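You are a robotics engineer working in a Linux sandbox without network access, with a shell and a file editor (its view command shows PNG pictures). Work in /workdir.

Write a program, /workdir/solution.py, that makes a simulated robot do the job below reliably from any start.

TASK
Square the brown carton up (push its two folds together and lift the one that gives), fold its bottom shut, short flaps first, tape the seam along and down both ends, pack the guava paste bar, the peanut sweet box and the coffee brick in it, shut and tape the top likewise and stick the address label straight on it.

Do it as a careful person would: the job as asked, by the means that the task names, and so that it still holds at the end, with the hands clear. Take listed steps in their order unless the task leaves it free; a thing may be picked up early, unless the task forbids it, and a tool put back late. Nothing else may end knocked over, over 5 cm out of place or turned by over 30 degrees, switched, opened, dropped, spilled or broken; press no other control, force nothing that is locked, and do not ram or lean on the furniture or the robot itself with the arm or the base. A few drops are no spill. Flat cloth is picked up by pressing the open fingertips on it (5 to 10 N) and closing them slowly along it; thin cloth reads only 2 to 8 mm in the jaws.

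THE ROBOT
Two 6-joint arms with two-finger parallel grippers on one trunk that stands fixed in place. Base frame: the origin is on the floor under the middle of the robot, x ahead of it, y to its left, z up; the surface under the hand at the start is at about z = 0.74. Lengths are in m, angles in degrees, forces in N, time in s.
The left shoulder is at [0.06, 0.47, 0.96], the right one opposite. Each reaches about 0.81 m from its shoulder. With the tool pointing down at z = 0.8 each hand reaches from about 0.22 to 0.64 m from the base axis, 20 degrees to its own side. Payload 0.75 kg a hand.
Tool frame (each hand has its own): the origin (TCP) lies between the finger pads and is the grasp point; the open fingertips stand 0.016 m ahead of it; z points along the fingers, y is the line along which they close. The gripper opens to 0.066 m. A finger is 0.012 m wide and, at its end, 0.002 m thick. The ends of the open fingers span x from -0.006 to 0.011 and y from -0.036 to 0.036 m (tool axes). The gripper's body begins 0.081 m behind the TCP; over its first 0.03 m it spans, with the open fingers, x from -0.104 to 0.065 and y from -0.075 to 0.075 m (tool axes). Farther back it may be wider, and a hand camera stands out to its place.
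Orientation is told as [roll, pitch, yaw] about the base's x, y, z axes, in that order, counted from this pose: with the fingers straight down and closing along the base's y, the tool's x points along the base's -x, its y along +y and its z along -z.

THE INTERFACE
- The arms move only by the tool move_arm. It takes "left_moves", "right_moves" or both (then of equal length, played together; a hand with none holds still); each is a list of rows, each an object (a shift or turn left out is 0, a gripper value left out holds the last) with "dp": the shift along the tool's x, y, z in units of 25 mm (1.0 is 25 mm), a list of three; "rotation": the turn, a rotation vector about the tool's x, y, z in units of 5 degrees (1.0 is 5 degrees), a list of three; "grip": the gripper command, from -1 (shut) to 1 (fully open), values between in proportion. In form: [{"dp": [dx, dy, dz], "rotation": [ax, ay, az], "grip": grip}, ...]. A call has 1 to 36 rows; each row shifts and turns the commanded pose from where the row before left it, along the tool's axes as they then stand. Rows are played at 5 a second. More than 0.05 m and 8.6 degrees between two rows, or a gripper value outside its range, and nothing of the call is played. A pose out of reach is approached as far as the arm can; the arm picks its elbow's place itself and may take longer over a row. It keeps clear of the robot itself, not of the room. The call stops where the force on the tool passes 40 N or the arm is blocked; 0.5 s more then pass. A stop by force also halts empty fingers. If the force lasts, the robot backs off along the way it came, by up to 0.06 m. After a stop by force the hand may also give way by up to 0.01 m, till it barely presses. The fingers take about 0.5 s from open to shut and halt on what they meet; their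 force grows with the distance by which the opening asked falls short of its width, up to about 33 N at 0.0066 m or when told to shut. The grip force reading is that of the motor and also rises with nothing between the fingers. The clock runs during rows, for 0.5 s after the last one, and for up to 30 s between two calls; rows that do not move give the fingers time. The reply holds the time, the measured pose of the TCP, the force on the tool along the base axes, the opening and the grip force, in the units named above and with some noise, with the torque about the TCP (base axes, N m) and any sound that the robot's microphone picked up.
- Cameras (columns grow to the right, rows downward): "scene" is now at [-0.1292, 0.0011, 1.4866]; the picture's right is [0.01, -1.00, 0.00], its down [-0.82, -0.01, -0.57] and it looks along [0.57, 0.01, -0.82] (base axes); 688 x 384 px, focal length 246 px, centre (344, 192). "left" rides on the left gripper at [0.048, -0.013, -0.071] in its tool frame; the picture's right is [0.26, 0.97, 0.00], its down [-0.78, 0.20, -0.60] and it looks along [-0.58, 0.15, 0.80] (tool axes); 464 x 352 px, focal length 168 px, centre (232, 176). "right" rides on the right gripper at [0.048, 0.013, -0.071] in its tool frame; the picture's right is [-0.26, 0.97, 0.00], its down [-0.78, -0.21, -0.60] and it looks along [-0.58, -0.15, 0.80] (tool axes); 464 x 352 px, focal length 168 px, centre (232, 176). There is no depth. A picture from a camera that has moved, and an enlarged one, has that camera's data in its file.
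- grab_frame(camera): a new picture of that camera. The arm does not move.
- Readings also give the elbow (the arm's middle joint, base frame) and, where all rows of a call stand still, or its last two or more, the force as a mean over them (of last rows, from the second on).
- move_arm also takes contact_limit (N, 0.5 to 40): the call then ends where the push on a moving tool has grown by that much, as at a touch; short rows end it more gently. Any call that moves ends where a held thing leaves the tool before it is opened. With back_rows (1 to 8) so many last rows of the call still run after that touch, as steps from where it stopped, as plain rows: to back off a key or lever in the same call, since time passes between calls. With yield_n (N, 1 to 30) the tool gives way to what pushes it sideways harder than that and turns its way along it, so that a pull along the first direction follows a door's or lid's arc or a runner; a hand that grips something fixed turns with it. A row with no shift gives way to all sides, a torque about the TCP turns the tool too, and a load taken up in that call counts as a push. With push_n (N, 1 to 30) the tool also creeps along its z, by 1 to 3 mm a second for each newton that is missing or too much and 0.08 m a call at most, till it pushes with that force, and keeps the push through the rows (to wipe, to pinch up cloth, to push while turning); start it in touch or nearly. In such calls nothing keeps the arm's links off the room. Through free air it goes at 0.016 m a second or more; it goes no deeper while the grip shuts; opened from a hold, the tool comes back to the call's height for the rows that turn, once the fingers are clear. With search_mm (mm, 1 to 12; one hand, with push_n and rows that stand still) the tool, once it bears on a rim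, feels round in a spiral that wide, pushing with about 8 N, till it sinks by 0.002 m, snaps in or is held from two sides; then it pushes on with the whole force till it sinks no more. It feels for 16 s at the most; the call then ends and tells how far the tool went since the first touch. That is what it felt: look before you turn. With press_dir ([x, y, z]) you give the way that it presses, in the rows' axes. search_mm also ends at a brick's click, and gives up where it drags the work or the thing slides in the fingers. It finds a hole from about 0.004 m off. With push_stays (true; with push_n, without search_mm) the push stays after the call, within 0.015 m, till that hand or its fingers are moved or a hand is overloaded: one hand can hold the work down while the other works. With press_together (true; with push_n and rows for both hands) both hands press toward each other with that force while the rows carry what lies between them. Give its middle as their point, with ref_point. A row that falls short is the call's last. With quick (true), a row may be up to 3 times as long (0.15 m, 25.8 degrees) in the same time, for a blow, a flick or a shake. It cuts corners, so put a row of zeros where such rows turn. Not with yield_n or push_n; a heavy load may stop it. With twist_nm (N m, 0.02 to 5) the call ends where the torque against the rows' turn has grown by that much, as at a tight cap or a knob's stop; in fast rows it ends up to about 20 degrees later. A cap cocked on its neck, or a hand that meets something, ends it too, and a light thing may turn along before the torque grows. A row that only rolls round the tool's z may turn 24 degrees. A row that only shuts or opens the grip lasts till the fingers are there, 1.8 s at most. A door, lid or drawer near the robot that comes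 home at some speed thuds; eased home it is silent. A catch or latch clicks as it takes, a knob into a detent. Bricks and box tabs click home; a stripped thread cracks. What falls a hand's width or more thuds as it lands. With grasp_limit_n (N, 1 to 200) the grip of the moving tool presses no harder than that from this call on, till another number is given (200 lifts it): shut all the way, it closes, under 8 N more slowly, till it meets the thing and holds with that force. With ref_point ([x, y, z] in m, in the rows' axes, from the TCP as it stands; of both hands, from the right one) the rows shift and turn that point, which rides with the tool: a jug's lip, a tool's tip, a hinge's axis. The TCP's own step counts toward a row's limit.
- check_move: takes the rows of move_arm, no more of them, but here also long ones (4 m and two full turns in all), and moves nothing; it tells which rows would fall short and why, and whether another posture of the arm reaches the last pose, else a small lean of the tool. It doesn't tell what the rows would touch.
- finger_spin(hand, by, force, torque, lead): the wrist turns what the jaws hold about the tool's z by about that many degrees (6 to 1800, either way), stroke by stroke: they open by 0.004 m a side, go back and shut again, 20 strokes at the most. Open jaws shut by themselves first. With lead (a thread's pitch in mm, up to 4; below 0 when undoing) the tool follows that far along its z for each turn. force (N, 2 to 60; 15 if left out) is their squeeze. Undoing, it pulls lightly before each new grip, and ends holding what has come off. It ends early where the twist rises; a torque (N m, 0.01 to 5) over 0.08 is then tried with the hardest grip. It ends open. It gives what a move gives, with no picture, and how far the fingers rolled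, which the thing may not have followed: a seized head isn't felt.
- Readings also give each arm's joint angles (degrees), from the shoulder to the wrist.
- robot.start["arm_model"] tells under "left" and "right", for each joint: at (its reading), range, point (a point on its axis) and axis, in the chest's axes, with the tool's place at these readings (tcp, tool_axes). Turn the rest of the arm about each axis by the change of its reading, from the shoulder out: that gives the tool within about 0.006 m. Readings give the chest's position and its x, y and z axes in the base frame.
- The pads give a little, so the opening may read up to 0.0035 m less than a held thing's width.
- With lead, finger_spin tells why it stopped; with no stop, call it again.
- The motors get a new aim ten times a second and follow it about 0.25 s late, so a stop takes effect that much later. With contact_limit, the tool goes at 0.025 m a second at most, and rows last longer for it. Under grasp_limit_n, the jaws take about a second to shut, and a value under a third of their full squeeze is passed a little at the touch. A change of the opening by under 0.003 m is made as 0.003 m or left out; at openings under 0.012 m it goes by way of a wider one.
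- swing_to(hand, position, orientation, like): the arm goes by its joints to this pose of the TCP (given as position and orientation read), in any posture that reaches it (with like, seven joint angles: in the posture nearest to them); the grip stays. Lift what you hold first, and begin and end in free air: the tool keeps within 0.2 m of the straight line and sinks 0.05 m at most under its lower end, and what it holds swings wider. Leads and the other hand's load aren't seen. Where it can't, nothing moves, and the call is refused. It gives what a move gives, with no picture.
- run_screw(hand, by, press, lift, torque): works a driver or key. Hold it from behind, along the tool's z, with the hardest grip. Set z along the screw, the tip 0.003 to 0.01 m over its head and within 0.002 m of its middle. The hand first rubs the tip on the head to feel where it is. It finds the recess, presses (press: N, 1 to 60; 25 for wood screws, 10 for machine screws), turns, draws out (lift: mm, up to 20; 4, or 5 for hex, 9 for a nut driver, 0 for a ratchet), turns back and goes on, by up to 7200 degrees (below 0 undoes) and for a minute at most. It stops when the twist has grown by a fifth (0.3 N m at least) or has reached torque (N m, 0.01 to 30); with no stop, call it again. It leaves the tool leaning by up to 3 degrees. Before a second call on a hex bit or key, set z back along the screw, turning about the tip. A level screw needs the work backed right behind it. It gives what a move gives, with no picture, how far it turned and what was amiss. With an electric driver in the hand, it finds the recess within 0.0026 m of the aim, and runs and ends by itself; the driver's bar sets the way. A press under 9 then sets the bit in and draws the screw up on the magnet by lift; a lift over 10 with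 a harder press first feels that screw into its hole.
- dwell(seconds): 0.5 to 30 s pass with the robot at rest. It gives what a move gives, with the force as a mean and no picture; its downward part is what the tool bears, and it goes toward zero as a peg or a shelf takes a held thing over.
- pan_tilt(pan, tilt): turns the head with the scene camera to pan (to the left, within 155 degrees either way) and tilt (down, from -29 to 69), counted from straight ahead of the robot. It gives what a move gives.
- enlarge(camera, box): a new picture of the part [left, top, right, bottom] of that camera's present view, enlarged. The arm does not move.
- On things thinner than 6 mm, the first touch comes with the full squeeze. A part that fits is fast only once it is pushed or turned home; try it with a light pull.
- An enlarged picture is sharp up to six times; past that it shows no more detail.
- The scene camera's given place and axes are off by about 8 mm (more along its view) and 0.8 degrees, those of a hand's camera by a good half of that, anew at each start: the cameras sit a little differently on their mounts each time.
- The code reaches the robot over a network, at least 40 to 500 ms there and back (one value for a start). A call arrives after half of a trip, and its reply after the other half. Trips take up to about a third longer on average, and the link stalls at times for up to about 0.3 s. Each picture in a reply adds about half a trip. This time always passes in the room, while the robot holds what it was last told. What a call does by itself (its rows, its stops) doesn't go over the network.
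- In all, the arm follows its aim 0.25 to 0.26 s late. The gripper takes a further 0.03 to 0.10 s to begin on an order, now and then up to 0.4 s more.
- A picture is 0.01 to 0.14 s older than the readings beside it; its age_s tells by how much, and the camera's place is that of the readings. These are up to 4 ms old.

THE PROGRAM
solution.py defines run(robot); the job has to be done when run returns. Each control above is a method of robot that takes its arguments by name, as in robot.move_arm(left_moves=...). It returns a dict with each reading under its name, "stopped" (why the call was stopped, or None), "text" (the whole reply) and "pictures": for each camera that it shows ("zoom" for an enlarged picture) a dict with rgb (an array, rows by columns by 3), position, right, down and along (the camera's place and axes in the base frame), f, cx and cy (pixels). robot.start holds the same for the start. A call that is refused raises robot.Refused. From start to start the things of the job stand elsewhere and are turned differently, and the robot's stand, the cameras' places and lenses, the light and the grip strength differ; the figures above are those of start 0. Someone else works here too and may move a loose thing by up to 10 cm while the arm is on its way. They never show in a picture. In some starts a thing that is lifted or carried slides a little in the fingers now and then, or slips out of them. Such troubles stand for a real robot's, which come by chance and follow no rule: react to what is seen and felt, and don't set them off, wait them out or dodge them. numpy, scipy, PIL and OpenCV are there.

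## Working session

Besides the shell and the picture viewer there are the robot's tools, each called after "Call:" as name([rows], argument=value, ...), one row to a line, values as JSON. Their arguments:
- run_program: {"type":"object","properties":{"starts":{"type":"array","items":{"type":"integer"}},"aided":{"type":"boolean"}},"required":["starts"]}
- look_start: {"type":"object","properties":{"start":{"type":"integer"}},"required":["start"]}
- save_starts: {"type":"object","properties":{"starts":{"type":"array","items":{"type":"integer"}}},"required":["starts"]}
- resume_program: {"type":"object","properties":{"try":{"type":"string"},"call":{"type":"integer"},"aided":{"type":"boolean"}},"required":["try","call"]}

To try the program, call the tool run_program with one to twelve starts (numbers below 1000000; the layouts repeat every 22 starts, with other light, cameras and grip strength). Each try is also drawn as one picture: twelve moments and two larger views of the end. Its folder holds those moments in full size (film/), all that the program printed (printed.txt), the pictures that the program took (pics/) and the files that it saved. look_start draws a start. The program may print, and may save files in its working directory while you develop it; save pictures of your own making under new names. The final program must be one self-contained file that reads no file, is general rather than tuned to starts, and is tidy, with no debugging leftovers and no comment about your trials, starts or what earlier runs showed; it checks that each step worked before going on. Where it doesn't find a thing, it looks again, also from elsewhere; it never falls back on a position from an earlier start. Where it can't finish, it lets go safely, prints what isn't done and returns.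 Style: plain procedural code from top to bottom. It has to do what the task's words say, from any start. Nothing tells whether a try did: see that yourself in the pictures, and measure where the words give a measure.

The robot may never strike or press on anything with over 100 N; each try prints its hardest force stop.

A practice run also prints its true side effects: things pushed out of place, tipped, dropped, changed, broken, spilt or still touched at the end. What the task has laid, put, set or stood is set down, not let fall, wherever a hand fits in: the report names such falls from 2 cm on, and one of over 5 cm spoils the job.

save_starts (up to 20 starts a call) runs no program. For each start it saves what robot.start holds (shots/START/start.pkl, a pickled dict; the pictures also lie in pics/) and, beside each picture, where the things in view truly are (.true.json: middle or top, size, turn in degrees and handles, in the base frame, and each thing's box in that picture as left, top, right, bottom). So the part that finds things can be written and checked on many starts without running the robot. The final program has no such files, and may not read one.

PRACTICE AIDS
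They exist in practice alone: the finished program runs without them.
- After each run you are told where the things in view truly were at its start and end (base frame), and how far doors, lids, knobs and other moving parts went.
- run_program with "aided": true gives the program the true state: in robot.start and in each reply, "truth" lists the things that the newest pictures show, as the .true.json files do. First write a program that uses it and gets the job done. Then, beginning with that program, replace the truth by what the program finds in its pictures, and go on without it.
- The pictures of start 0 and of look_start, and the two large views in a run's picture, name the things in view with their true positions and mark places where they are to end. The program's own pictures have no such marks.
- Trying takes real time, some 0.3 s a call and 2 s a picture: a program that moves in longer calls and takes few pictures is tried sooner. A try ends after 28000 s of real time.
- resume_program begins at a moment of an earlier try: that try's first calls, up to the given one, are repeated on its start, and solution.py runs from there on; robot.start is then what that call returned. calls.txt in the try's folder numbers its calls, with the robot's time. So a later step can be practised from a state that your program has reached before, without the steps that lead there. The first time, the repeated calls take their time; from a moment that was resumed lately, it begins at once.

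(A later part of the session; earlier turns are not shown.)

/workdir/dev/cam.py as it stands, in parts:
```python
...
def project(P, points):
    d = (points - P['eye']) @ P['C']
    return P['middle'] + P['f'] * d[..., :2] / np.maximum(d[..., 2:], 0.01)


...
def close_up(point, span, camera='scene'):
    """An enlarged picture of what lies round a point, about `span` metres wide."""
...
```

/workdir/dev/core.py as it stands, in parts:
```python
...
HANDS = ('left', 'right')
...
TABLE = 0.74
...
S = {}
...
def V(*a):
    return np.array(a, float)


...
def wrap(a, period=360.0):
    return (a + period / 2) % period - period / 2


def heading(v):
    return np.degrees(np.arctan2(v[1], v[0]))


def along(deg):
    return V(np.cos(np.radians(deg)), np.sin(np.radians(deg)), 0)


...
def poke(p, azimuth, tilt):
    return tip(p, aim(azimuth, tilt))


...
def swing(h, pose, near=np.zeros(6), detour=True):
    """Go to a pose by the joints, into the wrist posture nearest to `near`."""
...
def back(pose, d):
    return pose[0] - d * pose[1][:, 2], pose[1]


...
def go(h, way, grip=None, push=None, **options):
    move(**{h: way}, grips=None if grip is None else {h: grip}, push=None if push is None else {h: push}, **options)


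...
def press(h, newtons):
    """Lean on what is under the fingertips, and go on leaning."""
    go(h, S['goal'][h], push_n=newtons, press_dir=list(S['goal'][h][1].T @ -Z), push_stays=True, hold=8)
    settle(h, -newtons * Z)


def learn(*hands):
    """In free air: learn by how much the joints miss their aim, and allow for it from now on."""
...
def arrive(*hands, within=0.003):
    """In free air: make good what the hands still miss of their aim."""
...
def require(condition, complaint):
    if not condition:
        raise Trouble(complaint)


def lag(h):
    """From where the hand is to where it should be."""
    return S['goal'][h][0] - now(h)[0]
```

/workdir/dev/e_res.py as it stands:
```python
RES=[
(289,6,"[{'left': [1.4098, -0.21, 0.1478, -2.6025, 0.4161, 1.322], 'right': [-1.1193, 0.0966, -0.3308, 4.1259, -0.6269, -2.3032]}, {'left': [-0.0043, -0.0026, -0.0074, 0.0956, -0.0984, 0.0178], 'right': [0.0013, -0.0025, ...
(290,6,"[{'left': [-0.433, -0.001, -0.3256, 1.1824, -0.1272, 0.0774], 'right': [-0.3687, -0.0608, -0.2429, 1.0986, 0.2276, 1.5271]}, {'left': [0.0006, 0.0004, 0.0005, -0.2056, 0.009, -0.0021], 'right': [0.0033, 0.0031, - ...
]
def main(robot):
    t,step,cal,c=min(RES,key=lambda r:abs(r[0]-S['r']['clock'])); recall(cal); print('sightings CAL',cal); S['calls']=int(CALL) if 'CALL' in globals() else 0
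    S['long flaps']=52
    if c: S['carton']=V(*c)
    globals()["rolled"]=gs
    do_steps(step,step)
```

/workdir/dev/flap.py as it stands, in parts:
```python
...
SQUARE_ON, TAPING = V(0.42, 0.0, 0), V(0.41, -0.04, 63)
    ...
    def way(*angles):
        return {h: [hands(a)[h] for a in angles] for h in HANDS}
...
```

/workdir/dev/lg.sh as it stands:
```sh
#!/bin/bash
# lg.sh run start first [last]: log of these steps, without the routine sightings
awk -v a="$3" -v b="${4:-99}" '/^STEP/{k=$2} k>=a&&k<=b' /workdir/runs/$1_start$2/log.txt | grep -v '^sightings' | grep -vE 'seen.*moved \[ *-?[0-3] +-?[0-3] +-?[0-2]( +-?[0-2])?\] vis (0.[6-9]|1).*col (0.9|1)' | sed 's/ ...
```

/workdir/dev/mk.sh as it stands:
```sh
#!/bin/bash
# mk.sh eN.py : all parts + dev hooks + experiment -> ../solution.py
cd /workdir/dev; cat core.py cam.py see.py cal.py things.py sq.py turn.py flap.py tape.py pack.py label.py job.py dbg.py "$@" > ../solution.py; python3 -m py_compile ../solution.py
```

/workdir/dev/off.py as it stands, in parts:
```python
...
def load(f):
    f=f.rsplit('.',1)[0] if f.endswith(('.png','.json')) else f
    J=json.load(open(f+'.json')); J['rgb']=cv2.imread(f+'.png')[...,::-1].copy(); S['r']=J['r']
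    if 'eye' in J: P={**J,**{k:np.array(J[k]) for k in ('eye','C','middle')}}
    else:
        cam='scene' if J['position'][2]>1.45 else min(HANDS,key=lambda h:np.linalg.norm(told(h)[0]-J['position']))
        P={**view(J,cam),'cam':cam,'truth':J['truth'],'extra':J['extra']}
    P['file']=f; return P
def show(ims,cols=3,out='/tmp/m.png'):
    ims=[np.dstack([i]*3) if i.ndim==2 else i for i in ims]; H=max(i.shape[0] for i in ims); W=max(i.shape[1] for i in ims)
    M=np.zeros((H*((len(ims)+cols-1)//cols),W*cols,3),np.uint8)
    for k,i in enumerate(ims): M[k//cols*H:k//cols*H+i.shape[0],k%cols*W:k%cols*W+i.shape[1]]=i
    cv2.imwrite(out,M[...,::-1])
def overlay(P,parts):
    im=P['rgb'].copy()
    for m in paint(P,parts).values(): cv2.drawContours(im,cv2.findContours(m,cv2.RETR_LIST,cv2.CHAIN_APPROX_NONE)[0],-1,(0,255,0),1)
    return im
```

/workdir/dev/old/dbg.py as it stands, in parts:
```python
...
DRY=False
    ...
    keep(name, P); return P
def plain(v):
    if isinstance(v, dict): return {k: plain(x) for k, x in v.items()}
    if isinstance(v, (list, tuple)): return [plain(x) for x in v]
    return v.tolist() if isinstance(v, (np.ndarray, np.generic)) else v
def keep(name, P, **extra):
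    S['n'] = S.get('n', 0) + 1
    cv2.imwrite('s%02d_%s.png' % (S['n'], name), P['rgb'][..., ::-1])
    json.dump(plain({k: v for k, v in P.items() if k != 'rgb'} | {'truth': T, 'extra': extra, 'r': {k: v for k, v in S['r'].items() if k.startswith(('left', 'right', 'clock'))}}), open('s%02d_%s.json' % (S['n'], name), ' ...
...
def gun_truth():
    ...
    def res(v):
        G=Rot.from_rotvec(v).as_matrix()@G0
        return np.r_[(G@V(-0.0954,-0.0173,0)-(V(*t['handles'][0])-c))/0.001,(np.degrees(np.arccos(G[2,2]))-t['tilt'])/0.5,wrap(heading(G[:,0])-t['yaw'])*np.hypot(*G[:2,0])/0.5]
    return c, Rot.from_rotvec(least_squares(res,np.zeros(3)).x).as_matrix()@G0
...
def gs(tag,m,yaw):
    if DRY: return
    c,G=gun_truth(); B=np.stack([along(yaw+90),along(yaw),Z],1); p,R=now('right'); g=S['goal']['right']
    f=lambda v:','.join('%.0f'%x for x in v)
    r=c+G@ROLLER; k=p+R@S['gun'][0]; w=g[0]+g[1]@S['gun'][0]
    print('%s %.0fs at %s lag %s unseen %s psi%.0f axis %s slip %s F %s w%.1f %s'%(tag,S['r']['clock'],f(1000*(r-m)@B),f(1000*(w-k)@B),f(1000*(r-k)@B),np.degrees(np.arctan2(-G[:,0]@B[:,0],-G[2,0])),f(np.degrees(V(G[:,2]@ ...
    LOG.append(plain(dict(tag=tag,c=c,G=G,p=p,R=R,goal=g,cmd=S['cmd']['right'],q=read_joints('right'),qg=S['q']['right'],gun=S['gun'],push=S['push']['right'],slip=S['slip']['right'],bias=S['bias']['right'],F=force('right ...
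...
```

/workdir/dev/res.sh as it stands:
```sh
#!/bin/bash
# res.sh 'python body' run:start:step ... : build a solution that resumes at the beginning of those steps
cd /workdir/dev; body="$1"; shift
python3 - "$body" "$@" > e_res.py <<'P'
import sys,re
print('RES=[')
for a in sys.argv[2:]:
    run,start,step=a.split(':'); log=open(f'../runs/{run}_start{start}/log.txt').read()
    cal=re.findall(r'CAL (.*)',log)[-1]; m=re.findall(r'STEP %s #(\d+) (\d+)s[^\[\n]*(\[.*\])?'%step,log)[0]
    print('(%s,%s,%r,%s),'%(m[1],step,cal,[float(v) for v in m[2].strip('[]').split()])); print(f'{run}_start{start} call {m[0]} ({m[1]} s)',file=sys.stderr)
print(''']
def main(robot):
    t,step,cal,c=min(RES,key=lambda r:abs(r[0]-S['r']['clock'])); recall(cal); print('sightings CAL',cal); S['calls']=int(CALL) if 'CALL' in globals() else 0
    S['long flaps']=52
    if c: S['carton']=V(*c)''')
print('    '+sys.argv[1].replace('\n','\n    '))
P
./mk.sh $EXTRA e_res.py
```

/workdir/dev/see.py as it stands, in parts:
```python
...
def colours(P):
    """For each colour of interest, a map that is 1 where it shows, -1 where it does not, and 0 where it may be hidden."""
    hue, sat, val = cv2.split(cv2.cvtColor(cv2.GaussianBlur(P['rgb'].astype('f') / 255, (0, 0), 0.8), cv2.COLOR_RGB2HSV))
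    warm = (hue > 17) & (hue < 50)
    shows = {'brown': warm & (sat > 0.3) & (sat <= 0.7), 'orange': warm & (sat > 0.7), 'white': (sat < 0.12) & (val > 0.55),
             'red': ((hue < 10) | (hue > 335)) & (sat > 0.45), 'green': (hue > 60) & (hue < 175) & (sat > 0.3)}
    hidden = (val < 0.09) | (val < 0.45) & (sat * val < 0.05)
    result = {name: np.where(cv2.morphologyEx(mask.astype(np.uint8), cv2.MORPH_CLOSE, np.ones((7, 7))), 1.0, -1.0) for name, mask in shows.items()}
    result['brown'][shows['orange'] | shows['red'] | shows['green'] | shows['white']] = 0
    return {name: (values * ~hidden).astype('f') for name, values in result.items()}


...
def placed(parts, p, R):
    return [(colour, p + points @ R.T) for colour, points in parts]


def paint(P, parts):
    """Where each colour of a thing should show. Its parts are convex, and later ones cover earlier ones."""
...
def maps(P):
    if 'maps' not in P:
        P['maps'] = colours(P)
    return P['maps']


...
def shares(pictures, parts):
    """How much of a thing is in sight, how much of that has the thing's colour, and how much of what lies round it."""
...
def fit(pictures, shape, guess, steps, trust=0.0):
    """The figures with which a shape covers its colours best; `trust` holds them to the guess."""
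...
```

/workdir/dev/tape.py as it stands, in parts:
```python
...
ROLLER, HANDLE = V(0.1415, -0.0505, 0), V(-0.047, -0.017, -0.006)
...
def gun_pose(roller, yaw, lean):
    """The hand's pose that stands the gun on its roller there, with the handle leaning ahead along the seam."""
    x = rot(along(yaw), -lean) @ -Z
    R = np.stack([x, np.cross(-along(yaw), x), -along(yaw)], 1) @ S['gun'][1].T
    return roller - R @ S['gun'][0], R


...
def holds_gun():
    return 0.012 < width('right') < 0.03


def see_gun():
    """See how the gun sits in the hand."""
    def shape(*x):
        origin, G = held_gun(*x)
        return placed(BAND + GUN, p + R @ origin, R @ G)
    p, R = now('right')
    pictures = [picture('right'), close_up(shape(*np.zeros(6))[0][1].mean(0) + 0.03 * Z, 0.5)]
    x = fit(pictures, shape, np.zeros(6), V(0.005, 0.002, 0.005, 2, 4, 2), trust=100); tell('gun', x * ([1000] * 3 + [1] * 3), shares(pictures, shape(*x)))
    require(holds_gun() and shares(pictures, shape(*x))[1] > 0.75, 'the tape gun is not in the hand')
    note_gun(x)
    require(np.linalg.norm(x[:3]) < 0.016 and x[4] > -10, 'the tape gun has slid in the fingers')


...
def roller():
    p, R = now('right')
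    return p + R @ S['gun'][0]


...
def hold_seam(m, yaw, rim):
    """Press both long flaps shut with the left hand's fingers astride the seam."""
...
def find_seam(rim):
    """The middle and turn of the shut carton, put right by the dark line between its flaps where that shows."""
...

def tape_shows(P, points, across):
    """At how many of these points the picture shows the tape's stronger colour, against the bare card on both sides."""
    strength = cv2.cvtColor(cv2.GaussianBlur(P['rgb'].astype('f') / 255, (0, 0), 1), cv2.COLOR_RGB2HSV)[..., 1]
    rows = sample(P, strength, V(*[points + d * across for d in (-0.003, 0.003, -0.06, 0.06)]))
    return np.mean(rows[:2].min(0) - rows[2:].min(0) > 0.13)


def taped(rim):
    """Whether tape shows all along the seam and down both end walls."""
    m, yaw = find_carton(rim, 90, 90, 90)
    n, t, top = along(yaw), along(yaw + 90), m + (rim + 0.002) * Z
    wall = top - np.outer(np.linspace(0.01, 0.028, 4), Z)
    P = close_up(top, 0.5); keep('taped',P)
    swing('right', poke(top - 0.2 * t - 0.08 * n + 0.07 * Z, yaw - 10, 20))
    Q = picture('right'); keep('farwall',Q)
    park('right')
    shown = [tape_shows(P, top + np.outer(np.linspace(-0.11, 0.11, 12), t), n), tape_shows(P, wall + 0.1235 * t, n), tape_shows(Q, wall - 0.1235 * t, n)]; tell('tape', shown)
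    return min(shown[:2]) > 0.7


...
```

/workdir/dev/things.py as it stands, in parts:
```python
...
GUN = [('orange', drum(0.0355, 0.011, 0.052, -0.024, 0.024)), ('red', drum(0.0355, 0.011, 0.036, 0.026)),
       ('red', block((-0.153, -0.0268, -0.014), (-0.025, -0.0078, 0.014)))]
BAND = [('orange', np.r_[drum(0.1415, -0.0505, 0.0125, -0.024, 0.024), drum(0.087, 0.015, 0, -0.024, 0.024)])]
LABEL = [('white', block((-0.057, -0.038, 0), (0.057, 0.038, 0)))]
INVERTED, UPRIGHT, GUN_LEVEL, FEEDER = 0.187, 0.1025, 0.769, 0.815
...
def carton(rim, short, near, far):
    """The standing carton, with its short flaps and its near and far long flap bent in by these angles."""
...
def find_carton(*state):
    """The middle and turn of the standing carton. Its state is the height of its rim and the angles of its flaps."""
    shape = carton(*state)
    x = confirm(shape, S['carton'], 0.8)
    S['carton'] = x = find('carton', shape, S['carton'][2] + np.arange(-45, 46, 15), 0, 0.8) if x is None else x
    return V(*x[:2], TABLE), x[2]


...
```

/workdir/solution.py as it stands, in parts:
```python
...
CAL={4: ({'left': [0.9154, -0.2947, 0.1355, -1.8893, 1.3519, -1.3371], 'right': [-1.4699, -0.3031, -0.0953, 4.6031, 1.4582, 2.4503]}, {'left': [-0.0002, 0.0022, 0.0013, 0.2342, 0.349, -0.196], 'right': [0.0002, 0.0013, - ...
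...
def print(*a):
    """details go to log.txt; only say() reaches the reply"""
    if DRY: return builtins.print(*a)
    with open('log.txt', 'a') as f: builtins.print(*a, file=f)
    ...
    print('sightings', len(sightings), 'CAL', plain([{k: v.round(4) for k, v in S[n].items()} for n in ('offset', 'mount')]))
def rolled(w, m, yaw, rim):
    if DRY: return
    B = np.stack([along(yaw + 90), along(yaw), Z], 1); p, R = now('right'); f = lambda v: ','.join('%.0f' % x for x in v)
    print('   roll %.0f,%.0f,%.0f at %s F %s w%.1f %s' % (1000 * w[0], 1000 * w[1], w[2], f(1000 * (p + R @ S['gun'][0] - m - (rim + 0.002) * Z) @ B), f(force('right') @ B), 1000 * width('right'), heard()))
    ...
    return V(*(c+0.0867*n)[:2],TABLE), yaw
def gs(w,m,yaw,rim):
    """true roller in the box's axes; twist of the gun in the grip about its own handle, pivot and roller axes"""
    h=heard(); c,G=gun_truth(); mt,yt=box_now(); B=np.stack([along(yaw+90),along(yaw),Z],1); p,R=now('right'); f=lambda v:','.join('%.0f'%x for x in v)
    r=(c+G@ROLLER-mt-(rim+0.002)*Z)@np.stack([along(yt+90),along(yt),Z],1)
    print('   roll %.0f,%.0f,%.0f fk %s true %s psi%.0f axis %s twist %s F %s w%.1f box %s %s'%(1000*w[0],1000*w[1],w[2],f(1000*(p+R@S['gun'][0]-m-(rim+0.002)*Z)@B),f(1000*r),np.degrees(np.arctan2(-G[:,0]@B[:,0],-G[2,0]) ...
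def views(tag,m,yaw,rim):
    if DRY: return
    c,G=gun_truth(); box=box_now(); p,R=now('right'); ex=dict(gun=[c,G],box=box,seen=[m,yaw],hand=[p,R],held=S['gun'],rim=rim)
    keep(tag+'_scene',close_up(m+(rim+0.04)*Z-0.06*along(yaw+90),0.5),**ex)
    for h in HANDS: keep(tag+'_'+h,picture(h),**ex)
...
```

View /tmp/m.png

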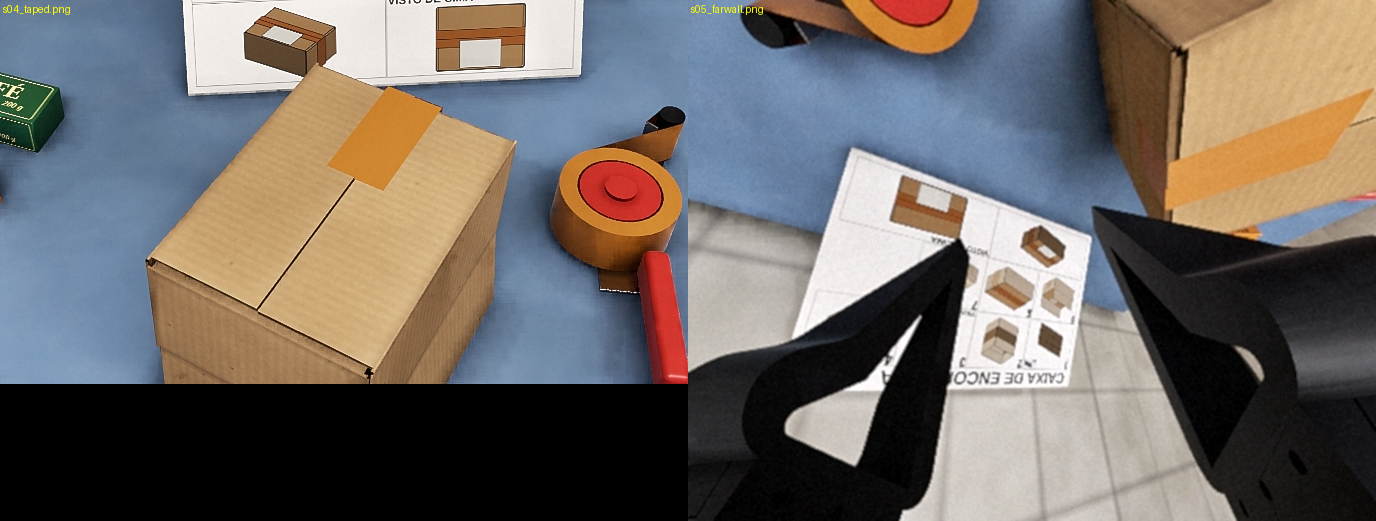

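```bash
cd /workdir/dev; ls ../runs/064_start5/*.png ../runs/092_start5/*.png ../runs/102_start5/*.png ../runs/102_start8/*.png ../runs/063_start5/*.png ../runs/08[0-6]_start5/s*.png | tr '\n' ' ' | sed 's/..\/runs\///g'; grep -h roll ../runs/092_start5/printed.txt | cut -c1-170; grep -h roll ../runs/102_start8/log.txt | cut -c1-170
```

```text
063_start5/film.png 063_start5/s01_end.png 063_start5/s02_down.png 063_start5/s03_lean.png 064_start5/film.png 064_start5/s01_near.png 064_start5/s02_gun.png 064_start5/s03_far.png 080_start5/s01_cut.png 080_start5/s02_near.png 080_start5/s03_done.png 080_start5/s04_far.png 081_start5/s01_a.png 081_start5/s02_c.png 081_start5/s03_side.png 081_start5/s04_side.png 083_start5/s01_plate.png 083_start5/s02_plate.png 083_start5/s03_back.png 083_start5/s04_scene.png 084_start5/s01_down.png 084_start5/s02_cut.png 085_start5/s01_down.png 086_start5/s01_down.png 086_start5/s02_cut.png 092_start5/film.png 092_start5/s01_carried.png 092_start5/s02_pregun.png 092_start5/s03_cut.png 092_start5/s04_near.png 092_start5/s05_done.png 102_start5/film.png 102_start5/s01_table.png 102_start5/s02_stand.png 102_start5/s03_taped.png 102_start5/s04_farwall.png 102_start5/s05_trouble.png 102_start8/film.png 102_start8/s01_table.png 102_start8/s02_stand.png 102_start8/s03_trouble.png    roll -126,-53,3 at -118,7,-53 F -10,8,-5 w22.2 
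   roll -124,-8,3 at -109,10,-1 F 5,-15,-13 w22.6 HEARD rip, rip
   roll -115,20,10 at -115,2,18 F -10,18,7 w21.7 
   roll -115,8,10 at -120,-0,11 F -1,-3,-6 w21.7 HEARD rip
   roll -20,8,15 at -7,6,15 F -2,12,9 w22.1 HEARD rip
   roll 70,8,15 at 83,6,16 F -1,9,7 w21.9 HEARD rip, rip
   roll 104,8,15 at 116,6,15 F -3,-9,-2 w21.9 
   roll 108,24,15 at 116,4,25 F -2,-12,-11 w21.7 
   roll 148,-12,52 at 152,5,-9 F 1,2,0 w21.7 
   roll 130,-12,52 at 132,9,-5 F 14,12,-1 w22.8 
   roll 128,-30,52 at 131,8,-19 F 9,-0,0 w22.8 
   roll 128,-46,52 at 131,8,-36 F 9,0,2 w22.8 
   roll 128,-46,44 at 129,9,-40 F 15,12,-4 w22.9 HEARD snap
   roll 128,-46,38 at 130,9,-39 F 13,11,-3 w22.9 
   roll 128,-46,32 at 131,9,-39 F 14,11,-2 w22.9 
   roll 130,35,55 at 128,5,38 F 1,2,-9 w22.6 
   roll -120,35,30 at -125,1,36 F 3,-12,-10 w22.3 
```

```bash
cd /workdir/dev; cat > k35.py <<'E'
exec(open('off.py').read())
src=open('dbg.py').read(); exec(src[src.index('CAL={'):src.index('def plain')])
o,m=CAL[5]; S['offset']={h:V(*o[h]) for h in HANDS}; S['mount']={c:V(*m[c]) for c in m}
ims=[]
L=[('064_start5/s01_near',INVERTED,(0.387,0.012,63)),('092_start5/s05_done',UPRIGHT,(0.418,-0.039,66)),('080_start5/s03_done',UPRIGHT,(0.417,-0.016,58)),('102_start5/s03_taped',INVERTED,(0.408,-0.047,62)),('106_start5/s04_taped',INVERTED,(0.408,-0.047,62))]
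if len(sys.argv)>1: L=[(a,INVERTED if r=='b' else UPRIGHT,TAPING) for a,r in zip(sys.argv[1::2],sys.argv[2::2])] if (TAPING:=(0.41,-0.04,63)) else 0
for f,rim,g in L:
    P=load('../runs/'+f); x=fit([P],carton(rim,90,90,90),V(*g),V(0.008,0.008,4)); print(f,x*(1000,1000,1))
    m=V(*x[:2],TABLE+rim+0.002); n,t=along(x[2]),along(x[2]+90)
    e,u=np.meshgrid(np.arange(-0.14,0.19,0.0005),np.arange(0.1,-0.1,-0.0005),indexing='ij')
    pts=m+np.minimum(e,0.1235)[...,None]*t+u[...,None]*n-np.maximum(e-0.1235,0)[...,None]*Z
    im=cv2.remap(P['rgb'],project(P,pts).astype('f'),None,cv2.INTER_CUBIC)
    im[::4,200]=(0,0,255)
    for k in range(-120,121,20): im[(k+140)*2,196:205]=(0,0,255)
    ims.append(im)
show(ims,len(ims))
E
python3 k35.py
```

```text
064_start5/s01_near [396.53  11.58  65.15]
092_start5/s05_done [417.69 -39.13  65.66]
080_start5/s03_done [420.87 -14.77  59.75]
102_start5/s03_taped [412.37 -47.8   61.37]
106_start5/s04_taped [408.3  -43.91  60.68]
```

View /tmp/m.png

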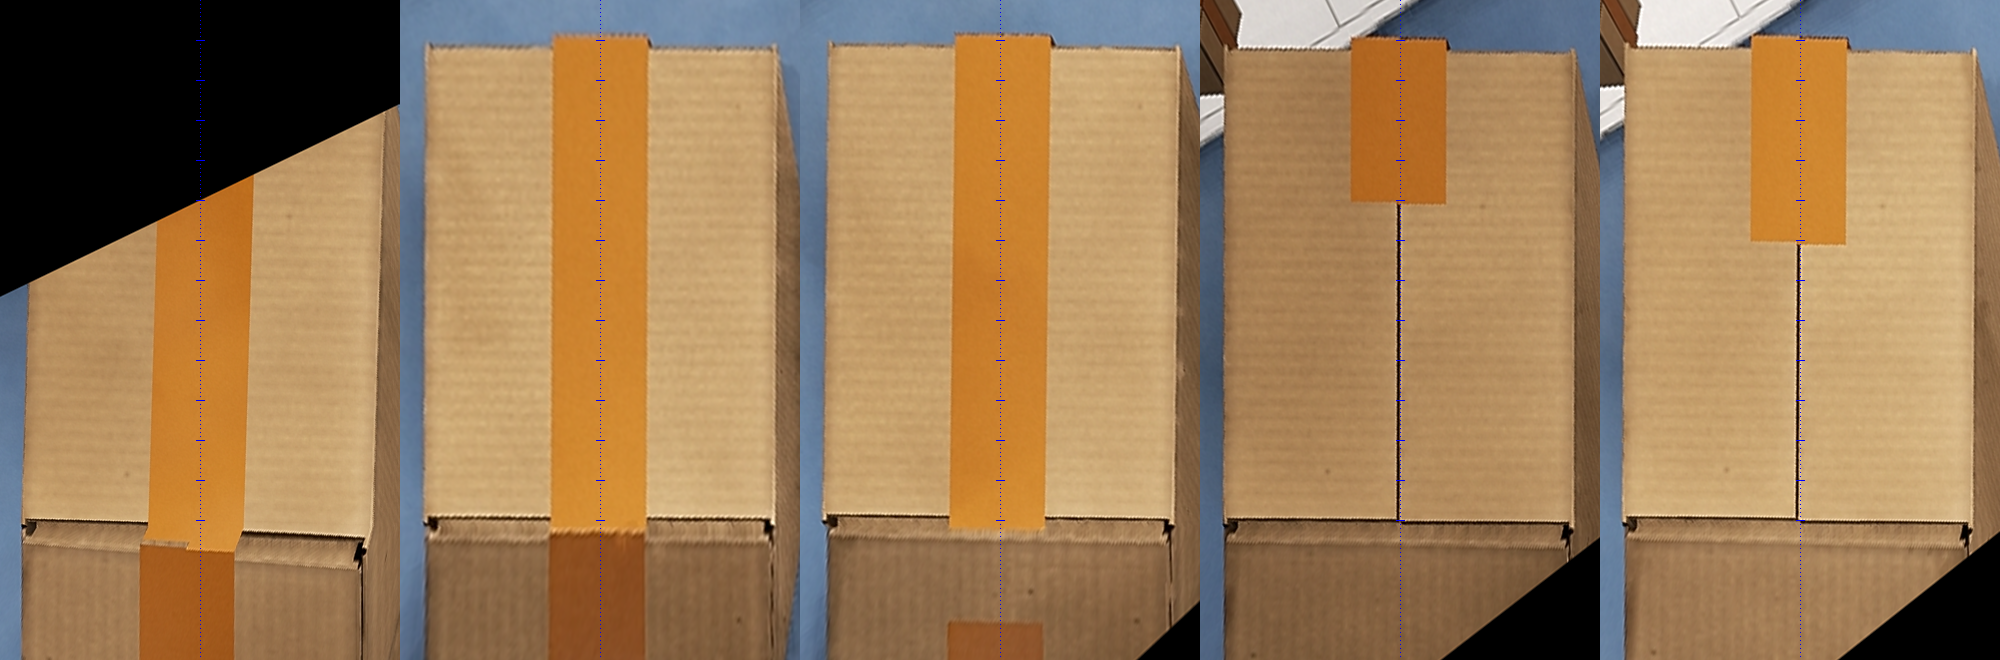

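```bash
cd /workdir/dev
python3 - <<'E'
s=open('dbg.py').read()
s=s.replace("wrap(heading(G[:,0])-t['yaw'])*np.hypot(*G[:2,0])/0.5]","(np.degrees(v)@G0[:,0])/0.3]")
open('dbg.py','w').write(s)
E
cat > x1.py <<'E'
def run_tape(rim):
    def at(e, z, lean):
        return gun_pose(m + e * along(yaw + 90) + N[0] * along(yaw) + (rim + 0.002 + z) * Z, yaw, lean)
    def roll(way, push, speed=0.025, **options):
        go('right', [at(*w) for w in way], speed=speed, push=push, **options); rip=S['r'].get('heard'); print('n',N[0]); rolled(way[-1], m, yaw, rim); return rip
    def roll_on(e, **options):
        return roll([(e, 0.012, 0)], 2 * t - 10 * Z, 0.035, push_n=8, press_dir=list(at(e, 0, 0)[1].T @ -Z), **options)
    def anchor(z):
        return poke(m + 0.058 * along(yaw) - 0.02 * t + (rim + z) * Z, -100, 50)
    def again(e):
        roll([(e, 0.025, 0)], 0*t); N[0]=0.009
        roll([(e-0.035, 0.02, 0)], 0*t); roll_on(e-0.035, hold=7); roll_on(e-0.015); roll_on(e)
    N=[0.005]
    m, yaw = find_carton(rim, 84, S['long flaps'], S['long flaps'])
    go('right', at(-0.18, 0.02, 10), speed=0.12, turn=25)
    learn('right')
    hold_seam(*find_carton(rim, 84, S['long flaps'], S['long flaps']), rim)
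    see_gun()
    m, yaw = find_seam(rim)
    t, end = along(yaw + 90), 0.1355; views('far',m,yaw,rim)
    go('right', at(-0.155, -0.06, 3), speed=0.05)
    arrive('right')
    roll([(-end + 0.01, -0.053, 3)], 5 * t + 2 * Z, hold=2)
    roll([(-end + 0.012, -0.008, 3)], 6 * t + 2 * Z)
    N[0]=0.01
    roll([(-end + 0.002, 0.01, 3), (-end + 0.008, 0.02, 3), (-0.11, 0.016, 0)], 0 * t)
    roll_on(-0.11, hold=7)
    e=-0.11
    while e<-0.02:
        e+=0.02; N[0]+=0.004
        rip=roll_on(e); views('top',m,yaw,rim)
        if not rip: break
    again(e)
    while e<-0.02:
        e+=0.02; roll_on(e)
    p, R = S['goal']['left']
    go('left', [(p + 0.05 * Z, R), (p + V(0, 0.16, 0.08), R)], push=0 * Z)
    swing('left', back(anchor(0.05), 0.08))
    while e<0.06:
        e+=0.02; N[0]-=0.003
        rip=roll_on(e); views('top',m,yaw,rim)
        if not rip: break
    again(e)
    while e<0.06:
        e+=0.02; roll_on(e)
    go('left', anchor(0.03), grip=0.4)
    learn('left')
    go('left', anchor(0.004), speed=0.04, push=-10 * Z)
    press('left', 20)
    roll_on(0.104); views('end',m,yaw,rim)
    roll([(0.108, 0.026, 0)], 1 * t, 0.03)
    N[0]=0.014
    roll([(0.135, 0.024, 40), (0.148, 0.012, 52), (0.148, -0.012, 52)], 1 * t, 0.04); views('near',m,yaw,rim)
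    roll([(end - 0.006, -0.012, 52)], -4 * t, hold=2)
    for z in (-0.03, -0.046):
        roll([(end - 0.008, z, 52)], -5 * t - 1 * Z)
    for lean in (44, 38, 32):
        roll([(end - 0.008, -0.046, lean)], -5 * t, turn=12)
    roll([(end + 0.012, -0.045, 45), (end + 0.015, 0.0, 52), (0.13, 0.035, 55)], 0 * t, 0.05)
E
EXTRA=x1.py ./res.sh 'globals()["rolled"]=gs
do_steps(step,step)' 102:5:6 102:8:6
```

```text
102_start5 call 182 (289 s)
102_start8 call 176 (290 s)
```

Call:
resume_program(try="102_start5", call=182, aided=true)

```text
start 5: the program ran to its end; ended at 427 s after 162 calls; force stops 0; side effects: none; picture: runs/107_start5/film.png
truly, at the start (base frame, m): brown carton middle [0.386, 0.149, 0.742], turned -90.0 degrees; guava paste bar middle [0.328, 0.419, 0.759], turned 126.0 degrees; brown carton inside top [0.342, 0.149, 0.828], turned -90.0 degrees; peanut sweet box middle [0.555, 0.333, 0.759], turned -58.0 degrees; coffee brick middle [0.679, 0.294, 0.761], turned -110.0 degrees; address label middle [0.41, -0.486, 0.815], turned -89.0 degrees; brown carton left wall middle [0.386, 0.184, 0.749], turned to 2.0 degrees (shut 90.0, open 0.0); brown carton left top flap middle [0.476, 0.185, 0.749], turned to 0.0 degrees (shut 90.0, open 0.0); brown carton left bottom flap middle [0.296, 0.184, 0.749], turned to 0.0 degrees (shut 90.0, open 0.0); brown carton back bottom flap middle [0.293, -0.021, 0.752], turned to 0.0 degrees (shut 90.0, open 0.0); brown carton front top flap middle [0.48, 0.149, 0.742], turned to 0.0 degrees (shut 90.0, open 0.0); brown carton back wall middle [0.387, -0.021, 0.752], turned to 178.0 degrees (shut 90.0, open 0.0); brown carton front bottom flap middle [0.293, 0.148, 0.742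], turned to 0.0 degrees (shut 90.0, open 0.0); brown carton back top flap middle [0.481, -0.02, 0.752], turned to 0.0 degrees (shut 90.0, open 0.0)
truly, at the end (base frame, m): brown carton middle [0.36, -0.118, 0.876], turned -30.0 degrees; guava paste bar middle [0.328, 0.419, 0.759], turned 126.0 degrees; brown carton inside top [0.404, -0.043, 0.921], turned -30.0 degrees; peanut sweet box middle [0.555, 0.333, 0.759], turned -58.0 degrees; coffee brick middle [0.679, 0.294, 0.761], turned -110.0 degrees; address label middle [0.41, -0.486, 0.815], turned -89.0 degrees; label feeder middle [0.436, -0.485, 0.777], turned -89.0 degrees; red tape gun middle [0.501, -0.311, 0.769], turned -6.0 degrees
truly, parts that move: brown carton left wall turns from 90 (shut) to 0 (open) degrees: 2 at the start, 2 to 89.4 on the way, 89.4 at the end; brown carton left top flap turns from 90 (shut) to 0 (open) degrees: 0 at the start, 0 to 0 on the way, 0 at the end; brown carton left bottom flap turns from 90 (shut) to 0 (open) degrees: 0 at the start, 0 to 91.8 on the way, 91.1 at the end; brown carton back bottom flap turns from 90 (shut) to 0 (open) degrees: 0 at the start, 0 to 90.4 on the way, 90.3 at the end; brown carton front top flap turns from 90 (shut) to 0 (open) degrees: 0 at the start, -12.8 to 0 on the way, -7.6 at the end; brown carton back wall turns from 90 (shut) to 0 (open) degrees: 178 at the start, 90.6 to 178 on the way, 90.6 at the end; brown carton front bottom flap turns from 90 (shut) to 0 (open) degrees: 0 at the start, 0 to 90.3 on the way, 90.2 at the end; brown carton back top flap turns from 90 (shut) to 0 (open) degrees: 0 at the start, 0 to 3.8 on the way, 2.1 at the end
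ALL DONE 427s
```

```bash
cd /workdir/dev; W=200 ./lg.sh 107 5 6 | awk '/^n /{n=$2*1000; next} {print n, $0}'; python3 k35.py $(cd ../runs; ls 107_start5/s*_taped.png) b
```

```text
 STEP 6 #0 289s taping the bottom [ 0.4062 -0.043 62.5094]
  seen brown5 scene [407 -47 62] moved [ 1 -4 0] vis 0.96 col 0.98 spilt 0.06
  seen red3 scene [ 502 -307 -5] moved [0 7 5] vis 1.00 col 0.94 spilt 0.05
 shut 296s |r 449 -318 762 lag 1,1,1 F-1,-0,6 w21.8 
 held 315s |l 333 -13 946 lag 0,0,0 F0,-2,21 w42.9 ftf=-6 br[359, -119, 876] -30.0 
  gun [ 5.991 -1.981 1.42 -0.837 0.056 -0.163] [0.871 0.757 0.027]
  seam [ 0.004 -2. ] 0.3956859
5  roll -126,-53,3 fk -122,8,-50 true -137,4,-50 psi5 axis 1,-2 twist 0,1,3 F -12,11,-5 w22.1 box 5,-2,-0 HEARD rip
5  roll -124,-8,3 fk -104,15,8 true -130,5,6 psi7 axis 1,-1 twist -0,-1,7 F -0,-8,-4 w23.1 box 5,-2,-0 HEARD rip, rip
10  roll -110,16,0 fk -104,10,15 true -113,-2,15 psi1 axis 0,1 twist 0,-1,1 F -7,16,1 w21.8 box 5,-1,-0 
10  roll -110,12,0 fk -103,12,12 true -111,-2,11 psi1 axis 0,0 twist 0,-2,1 F -2,1,3 w21.8 box 5,-0,-0 
14  roll -90,12,0 fk -86,15,11 true -93,-2,10 psi1 axis 0,0 twist 0,-2,1 F -5,8,10 w21.8 box 5,3,-0 HEARD rip
18  roll -70,12,0 fk -66,18,11 true -73,2,10 psi1 axis 0,0 twist 0,-1,1 F -5,8,8 w21.8 box 5,3,-0 HEARD rip
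22  roll -50,12,0 fk -45,23,11 true -50,5,11 psi0 axis 0,0 twist 0,-1,0 F -5,10,9 w21.8 box 5,5,-0 HEARD rip
26  roll -30,12,0 fk -25,26,10 true -31,6,11 psi1 axis 0,1 twist -0,-2,1 F -4,10,9 w21.8 box 5,5,-0 HEARD rip
30  roll -10,12,0 fk -4,30,10 true -10,12,11 psi0 axis 0,0 twist 0,-1,1 F -4,10,9 w21.8 box 5,6,-0 HEARD rip
30  roll -10,25,0 fk -7,30,13 true -15,11,14 psi1 axis 0,1 twist 0,-1,1 F 3,-10,-9 w21.8 box 5,6,-0 
9  roll -45,20,0 fk -42,10,11 true -50,-10,10 psi1 axis 1,1 twist -0,-2,1 F -5,14,4 w21.8 box 5,6,-0 
9  roll -45,12,0 fk -43,11,10 true -49,-12,10 psi1 axis 1,0 twist 0,-2,1 F -4,5,8 w21.8 box 5,6,-0 HEARD rip
9  roll -25,12,0 fk -19,11,10 true -25,-13,10 psi0 axis 1,1 twist -0,-3,1 F -4,8,12 w21.8 box 5,6,-0 HEARD rip
9  roll -10,12,0 fk -4,10,10 true -9,-12,10 psi-0 axis 1,0 twist 0,-2,0 F -3,9,9 w21.8 box 5,7,-0 HEARD rip
6  roll 10,12,0 fk 18,8,10 true 13,-12,11 psi-0 axis 1,1 twist 0,-3,0 F -4,7,10 w21.8 box 5,1,-0 HEARD rip
3  roll 30,12,0 fk 39,5,10 true 34,-11,11 psi-1 axis 1,1 twist 0,-3,-0 F -3,10,8 w21.8 box 5,-2,-0 HEARD rip
-8.67362e-16  roll 50,12,0 fk 60,2,10 true 54,-13,11 psi-1 axis 1,1 twist -0,-3,0 F -2,9,9 w21.8 box 5,-2,-0 HEARD rip
-3  roll 70,12,0 fk 79,-3,11 true 74,-15,11 psi-1 axis 1,0 twist 0,-2,0 F -1,8,9 w21.8 box 5,-2,-0 HEARD rip
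-3  roll 70,25,0 fk 72,-6,13 true 68,-19,14 psi-0 axis 0,2 twist -0,-2,-0 F 1,-9,-9 w21.8 box 5,-2,-0 
9  roll 35,20,0 fk 38,8,11 true 33,-4,11 psi-0 axis 1,1 twist 0,-2,-0 F 2,-9,-8 w21.8 box 5,-2,-0 
9  roll 35,12,0 fk 40,13,10 true 36,-3,10 psi-1 axis 1,0 twist 0,-3,0 F -3,5,11 w21.8 box 5,-2,-0 HEARD rip
9  roll 55,12,0 fk 63,12,10 true 60,-5,11 psi-1 axis 1,1 twist -0,-3,-0 F -3,8,11 w21.8 box 5,-2,-0 HEARD rip
9  roll 70,12,0 fk 78,11,10 true 76,-6,11 psi-2 axis 1,1 twist 0,-3,-1 F -3,7,10 w21.8 box 5,-2,-0 
9  roll 104,12,0 fk 113,10,10 true 111,-6,11 psi-2 axis 1,1 twist -0,-3,-1 F -2,7,10 w21.8 box 5,-2,-0 HEARD rip
9  roll 108,26,0 fk 117,8,10 true 112,-7,11 psi-1 axis 1,2 twist 0,-3,0 F -0,-10,-8 w21.8 box 5,-2,-0 
14  roll 148,-12,52 fk 150,11,-29 true 146,-7,-29 psi51 axis 2,1 twist 0,-3,-0 F 0,1,-1 w21.8 box 5,1,-0 
14  roll 130,-12,52 fk 135,14,-24 true 136,-8,-29 psi50 axis 2,1 twist 0,-4,-3 F 14,11,-5 w22.1 box 5,1,-0 HEARD rip
14  roll 128,-30,52 fk 133,14,-37 true 137,-6,-44 psi49 axis 1,1 twist 0,-3,-4 F 10,5,-0 w22.4 box 5,1,-0 HEARD rip
14  roll 128,-46,52 fk 132,15,-52 true 135,-5,-60 psi50 axis 1,1 twist 0,-3,-4 F 7,-0,0 w22.4 box 5,1,-0 
14  roll 128,-46,44 fk 125,15,-53 true 136,-6,-63 psi40 axis 1,1 twist 0,-3,-6 F 14,11,-4 w23.1 box 5,1,-0 HEARD snap
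14  roll 128,-46,38 fk 126,16,-50 true 138,-6,-60 psi35 axis 0,2 twist 0,-3,-6 F 13,11,-2 w23.1 box 5,1,-0 
14  roll 128,-46,32 fk 128,18,-47 true 140,-4,-54 psi29 axis -0,2 twist 0,-4,-6 F 13,9,-1 w23.1 box 5,1,-0 
14  roll 130,35,55 fk 127,10,21 true 136,-11,8 psi49 axis 4,1 twist 0,-4,-6 F 2,4,-8 w23.1 box 5,1,-0 
14 laid 412s |r 450 -320 760 lag -6,1,15 F-1,-0,5 w21.8 
14  tape [np.float64(1.0), np.float64(1.0), np.float64(0.5)]
14 ALL DONE 427s
107_start5/s37_taped.png [408.45 -44.22  60.69]
```

```bash
cd /workdir/dev; cat > k36.py <<'E'
exec(open('off.py').read())
exec(open('tape.py').read())
ims=[]
for run in sys.argv[1:]:
    Ps={cam:load(glob.glob(f'../runs/{run}/s0*_far_{cam}.png')[0]) for cam in ('scene','left','right')}
    ex=Ps['scene']['extra']; c,G=map(np.array,ex['gun']); p,R=map(np.array,ex['hand']); o,Gh=map(np.array,ex['held'])
    parts=placed(BAND+GUN,p+R@(o-Gh@ROLLER),R@Gh)
    for k in ('scene','right'):
        P=Ps[k]; ims.append(overlay(P,parts)); print(k,np.round(shares([P],parts),2))
    M=maps(P); ims.append((np.dstack([M['red'],M['orange'],0*M['red']])*127+128).astype(np.uint8))
show(ims,3)
E
python3 k36.py 106_start5 107_start5
```

```text
scene [0.99 0.84 0.08]
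right [1.   0.91 0.02]
scene [0.97 0.52 0.02]
right [0.91 0.89 0.02]
```

View /tmp/m.png

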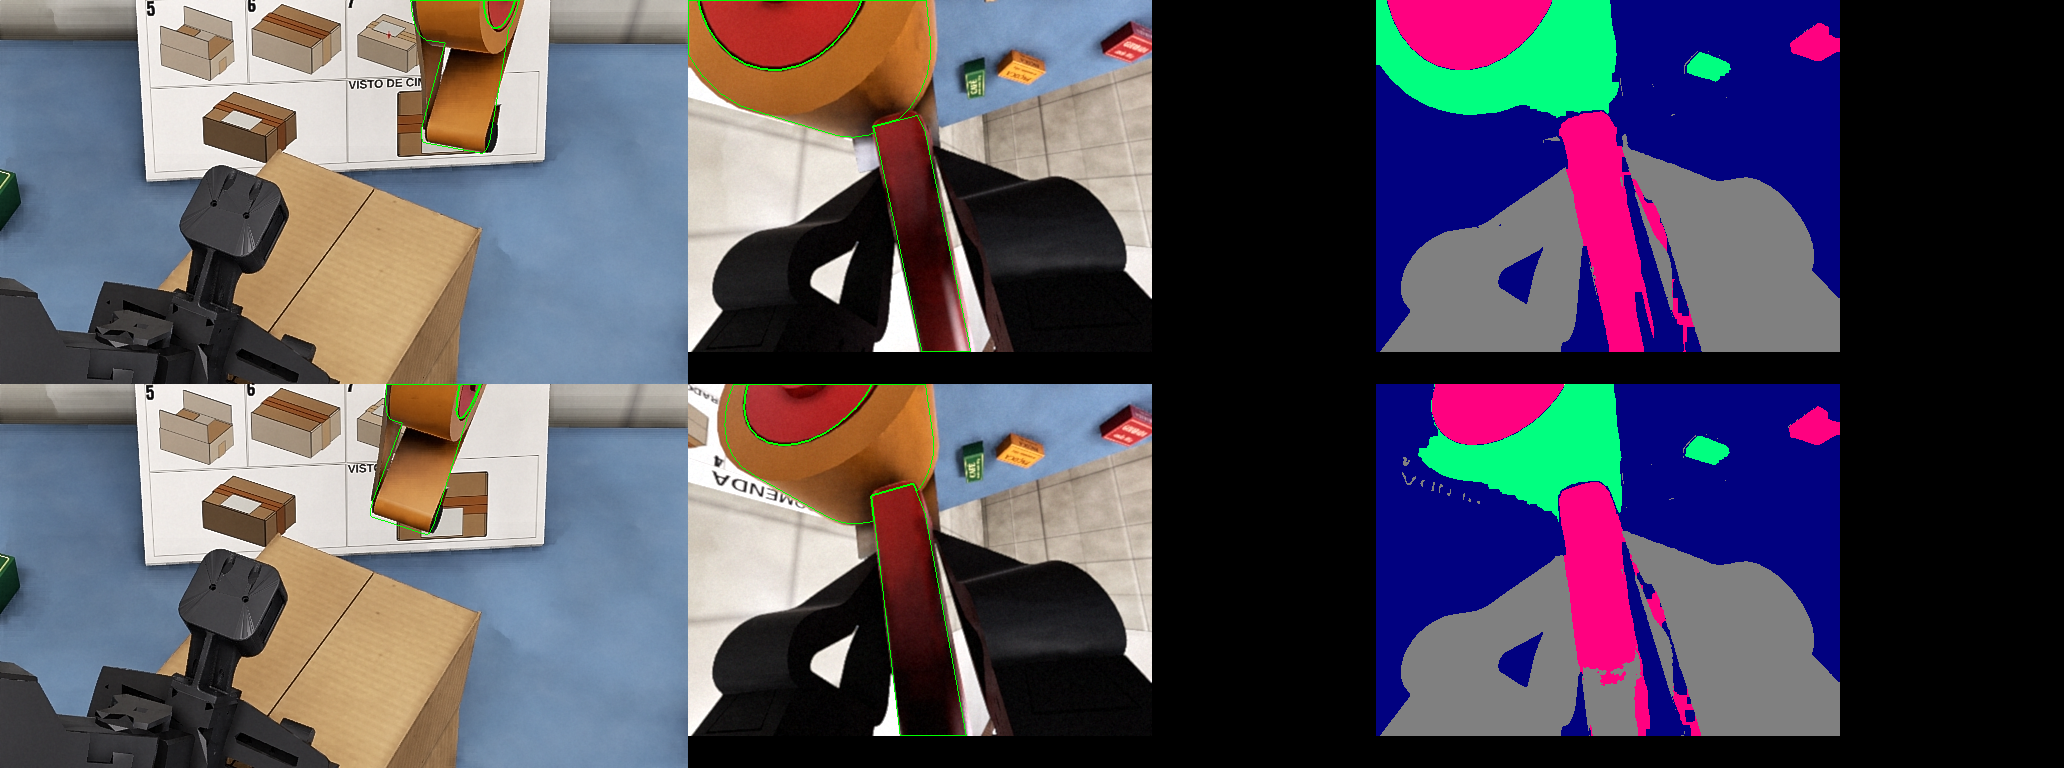

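```bash
cd /workdir/dev
python3 - <<'E'
s=open('see.py').read()
s=s.replace("""'orange': warm & (sat > 0.7), 'white'""","""'orange': warm & (sat > 0.7), 'amber': warm & (sat > 0.4),
             'white'""")
open('see.py','w').write(s)
s=open('things.py').read()
s=s.replace("BAND = [('orange',","BAND = [('amber',")
open('things.py','w').write(s)
s=open('tape.py').read()
s=s.replace("close_up(shape(*np.zeros(6))[0][1].mean(0) + 0.03 * Z, 0.5)]","close_up(p - 0.05 * Z, 0.55)]")
s=s.replace("shares(pictures, shape(*x)))\n    require(holds_gun() and shares(pictures, shape(*x))[1] > 0.75","shares(pictures, shape(*x))); fitted(pictures, shape(*x))\n    require(holds_gun() and shares(pictures, shape(*x))[1] > 0.65")
a=s.index('def run_tape'); b=s.index('def tape_shows')
s=s[:a]+'''def run_tape(rim):
    """Roll a strip up the far wall, along the seam and down the near wall, and cut it there."""
    def at(e, z, lean, n=0.003):
        return gun_pose(m + e * along(yaw + 90) + n * along(yaw) + (rim + 0.002 + z) * Z, yaw, lean)
    def roll(way, push, speed=0.025, **options):
        """Returns whether tape was heard to come off the roll."""
        go('right', [at(*w) for w in way], speed=speed, push=push, **options); rolled(way[-1], m, yaw, rim, S['r'].get('heard'))
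        return 'rip' in S['r'].get('heard', '')
    def roll_on(*places):
        for e in places:
            for newtons in (10, 12, 14):
                if roll([(e, 0.012, 0)], 2 * t - 12 * Z, 0.035, push_n=newtons, press_dir=list(at(e, 0, 0)[1].T @ -Z), hold=1):
                    break
            require(abs(roller()[2] - TABLE - rim - 0.014) < 0.014, 'the roller is not on the carton')
    def anchor(z):
        return poke(m + 0.058 * along(yaw) - 0.02 * t + (rim + z) * Z, -100, 50)
    m, yaw = find_carton(rim, 84, S['long flaps'], S['long flaps'])
    go('right', [at(-0.18, 0.19 - rim, 10, -0.19), at(-0.18, 0.125 - rim, 3, -0.19)], speed=0.12, turn=25)
    learn('right')
    hold_seam(*find_carton(rim, 84, S['long flaps'], S['long flaps']), rim)
    m, yaw = find_seam(rim)
    t, end = along(yaw + 90), 0.1355
    see_gun(); rolled((-0.18,0.125-rim,3), m, yaw, rim)
    go('right', [at(-0.18, 0.125 - rim, 3, -0.1), at(-0.17, -0.04, 3), at(-0.155, -0.06, 3)], speed=0.08)
    arrive('right')
    stuck = [roll([(-end + 0.01, -0.053, 3)], 5 * t + 2 * Z, hold=2), roll([(-end + 0.012, -0.033, 3)], 6 * t + 2 * Z)]
    require(any(stuck), 'the tape does not stick to the far end')
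    roll([(-end + 0.012, -0.012, 3)], 6 * t + 2 * Z)
    roll([(-end + 0.002, 0.01, 3), (-end + 0.008, 0.02, 3), (-0.1, 0.016, 0)], 0 * t)
    roll_on(-0.1, -0.08, -0.06, -0.04, -0.02)
    S['long flaps'] = 90
    p, R = S['goal']['left']
    go('left', [(p + 0.05 * Z, R), (p + V(0, 0.16, 0.08), R)], push=0 * Z)
    swing('left', back(anchor(0.05), 0.08))
    roll_on(0, 0.02, 0.04, 0.06)
    go('left', anchor(0.03), grip=0.4)
    learn('left')
    go('left', anchor(0.004), speed=0.04, push=-10 * Z)
    press('left', 20)
    roll_on(0.08, 0.1)
    roll([(0.104, 0.036, 0)], 1 * t, 0.03)
    roll([(0.135, 0.034, 40), (0.148, 0.022, 52), (0.148, 0, 52)], 1 * t, 0.04)
    S['cmd']['right'] = S['cmd']['right'][0] - lag('right') * Z, S['cmd']['right'][1]
    roll([(end - 0.006, -0.014, 52)], -4 * t, hold=2)
    for z in (-0.032, -0.05):
        roll([(end - 0.008, z, 52)], -5 * t - 1 * Z)
    for lean in (44, 38, 32):
        roll([(end - 0.008, -0.05, lean)], -5 * t, turn=12)
    roll([(end + 0.012, -0.045, 45), (end + 0.015, 0.0, 52), (0.13, 0.035, 55)], 0 * t, 0.05)


'''+s[b:]
s=s.replace("swing('right', poke(top - 0.2 * t - 0.08 * n + 0.07 * Z, yaw - 10, 20))","swing('right', poke(top - 0.19 * t - 0.09 * n + 0.07 * Z, yaw + 30, 55))")
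open('tape.py','w').write(s)
s=open('dbg.py').read()
s=s.replace("def rolled(w, m, yaw, rim):","def fitted(pictures, parts):\n    if DRY: return\n    for P in pictures:\n        im=P['rgb'].copy()\n        for m in paint(P, parts).values(): cv2.drawContours(im, cv2.findContours(m, cv2.RETR_LIST, cv2.CHAIN_APPROX_NONE)[0], -1, (0, 255, 0), 1)\n        keep('fit', {**P, 'rgb': im})\ndef rolled(w, m, yaw, rim, h=None):")
s=s.replace("def gs(w,m,yaw,rim):","def gs(w,m,yaw,rim,h0=None):\n    r0=S['r']; gs1(w,m,yaw,rim); S['r']={**S['r'],'heard':r0.get('heard','')}\ndef gs1(w,m,yaw,rim):")
open('dbg.py','w').write(s)
E
grep -n "heard" ../runs/107_start5/printed.txt | head -3; ./res.sh 'globals()["rolled"]=gs
do_steps(step,step+1)' 102:5:6 102:8:6
```

```text
102_start5 call 182 (289 s)
102_start8 call 176 (290 s)
```

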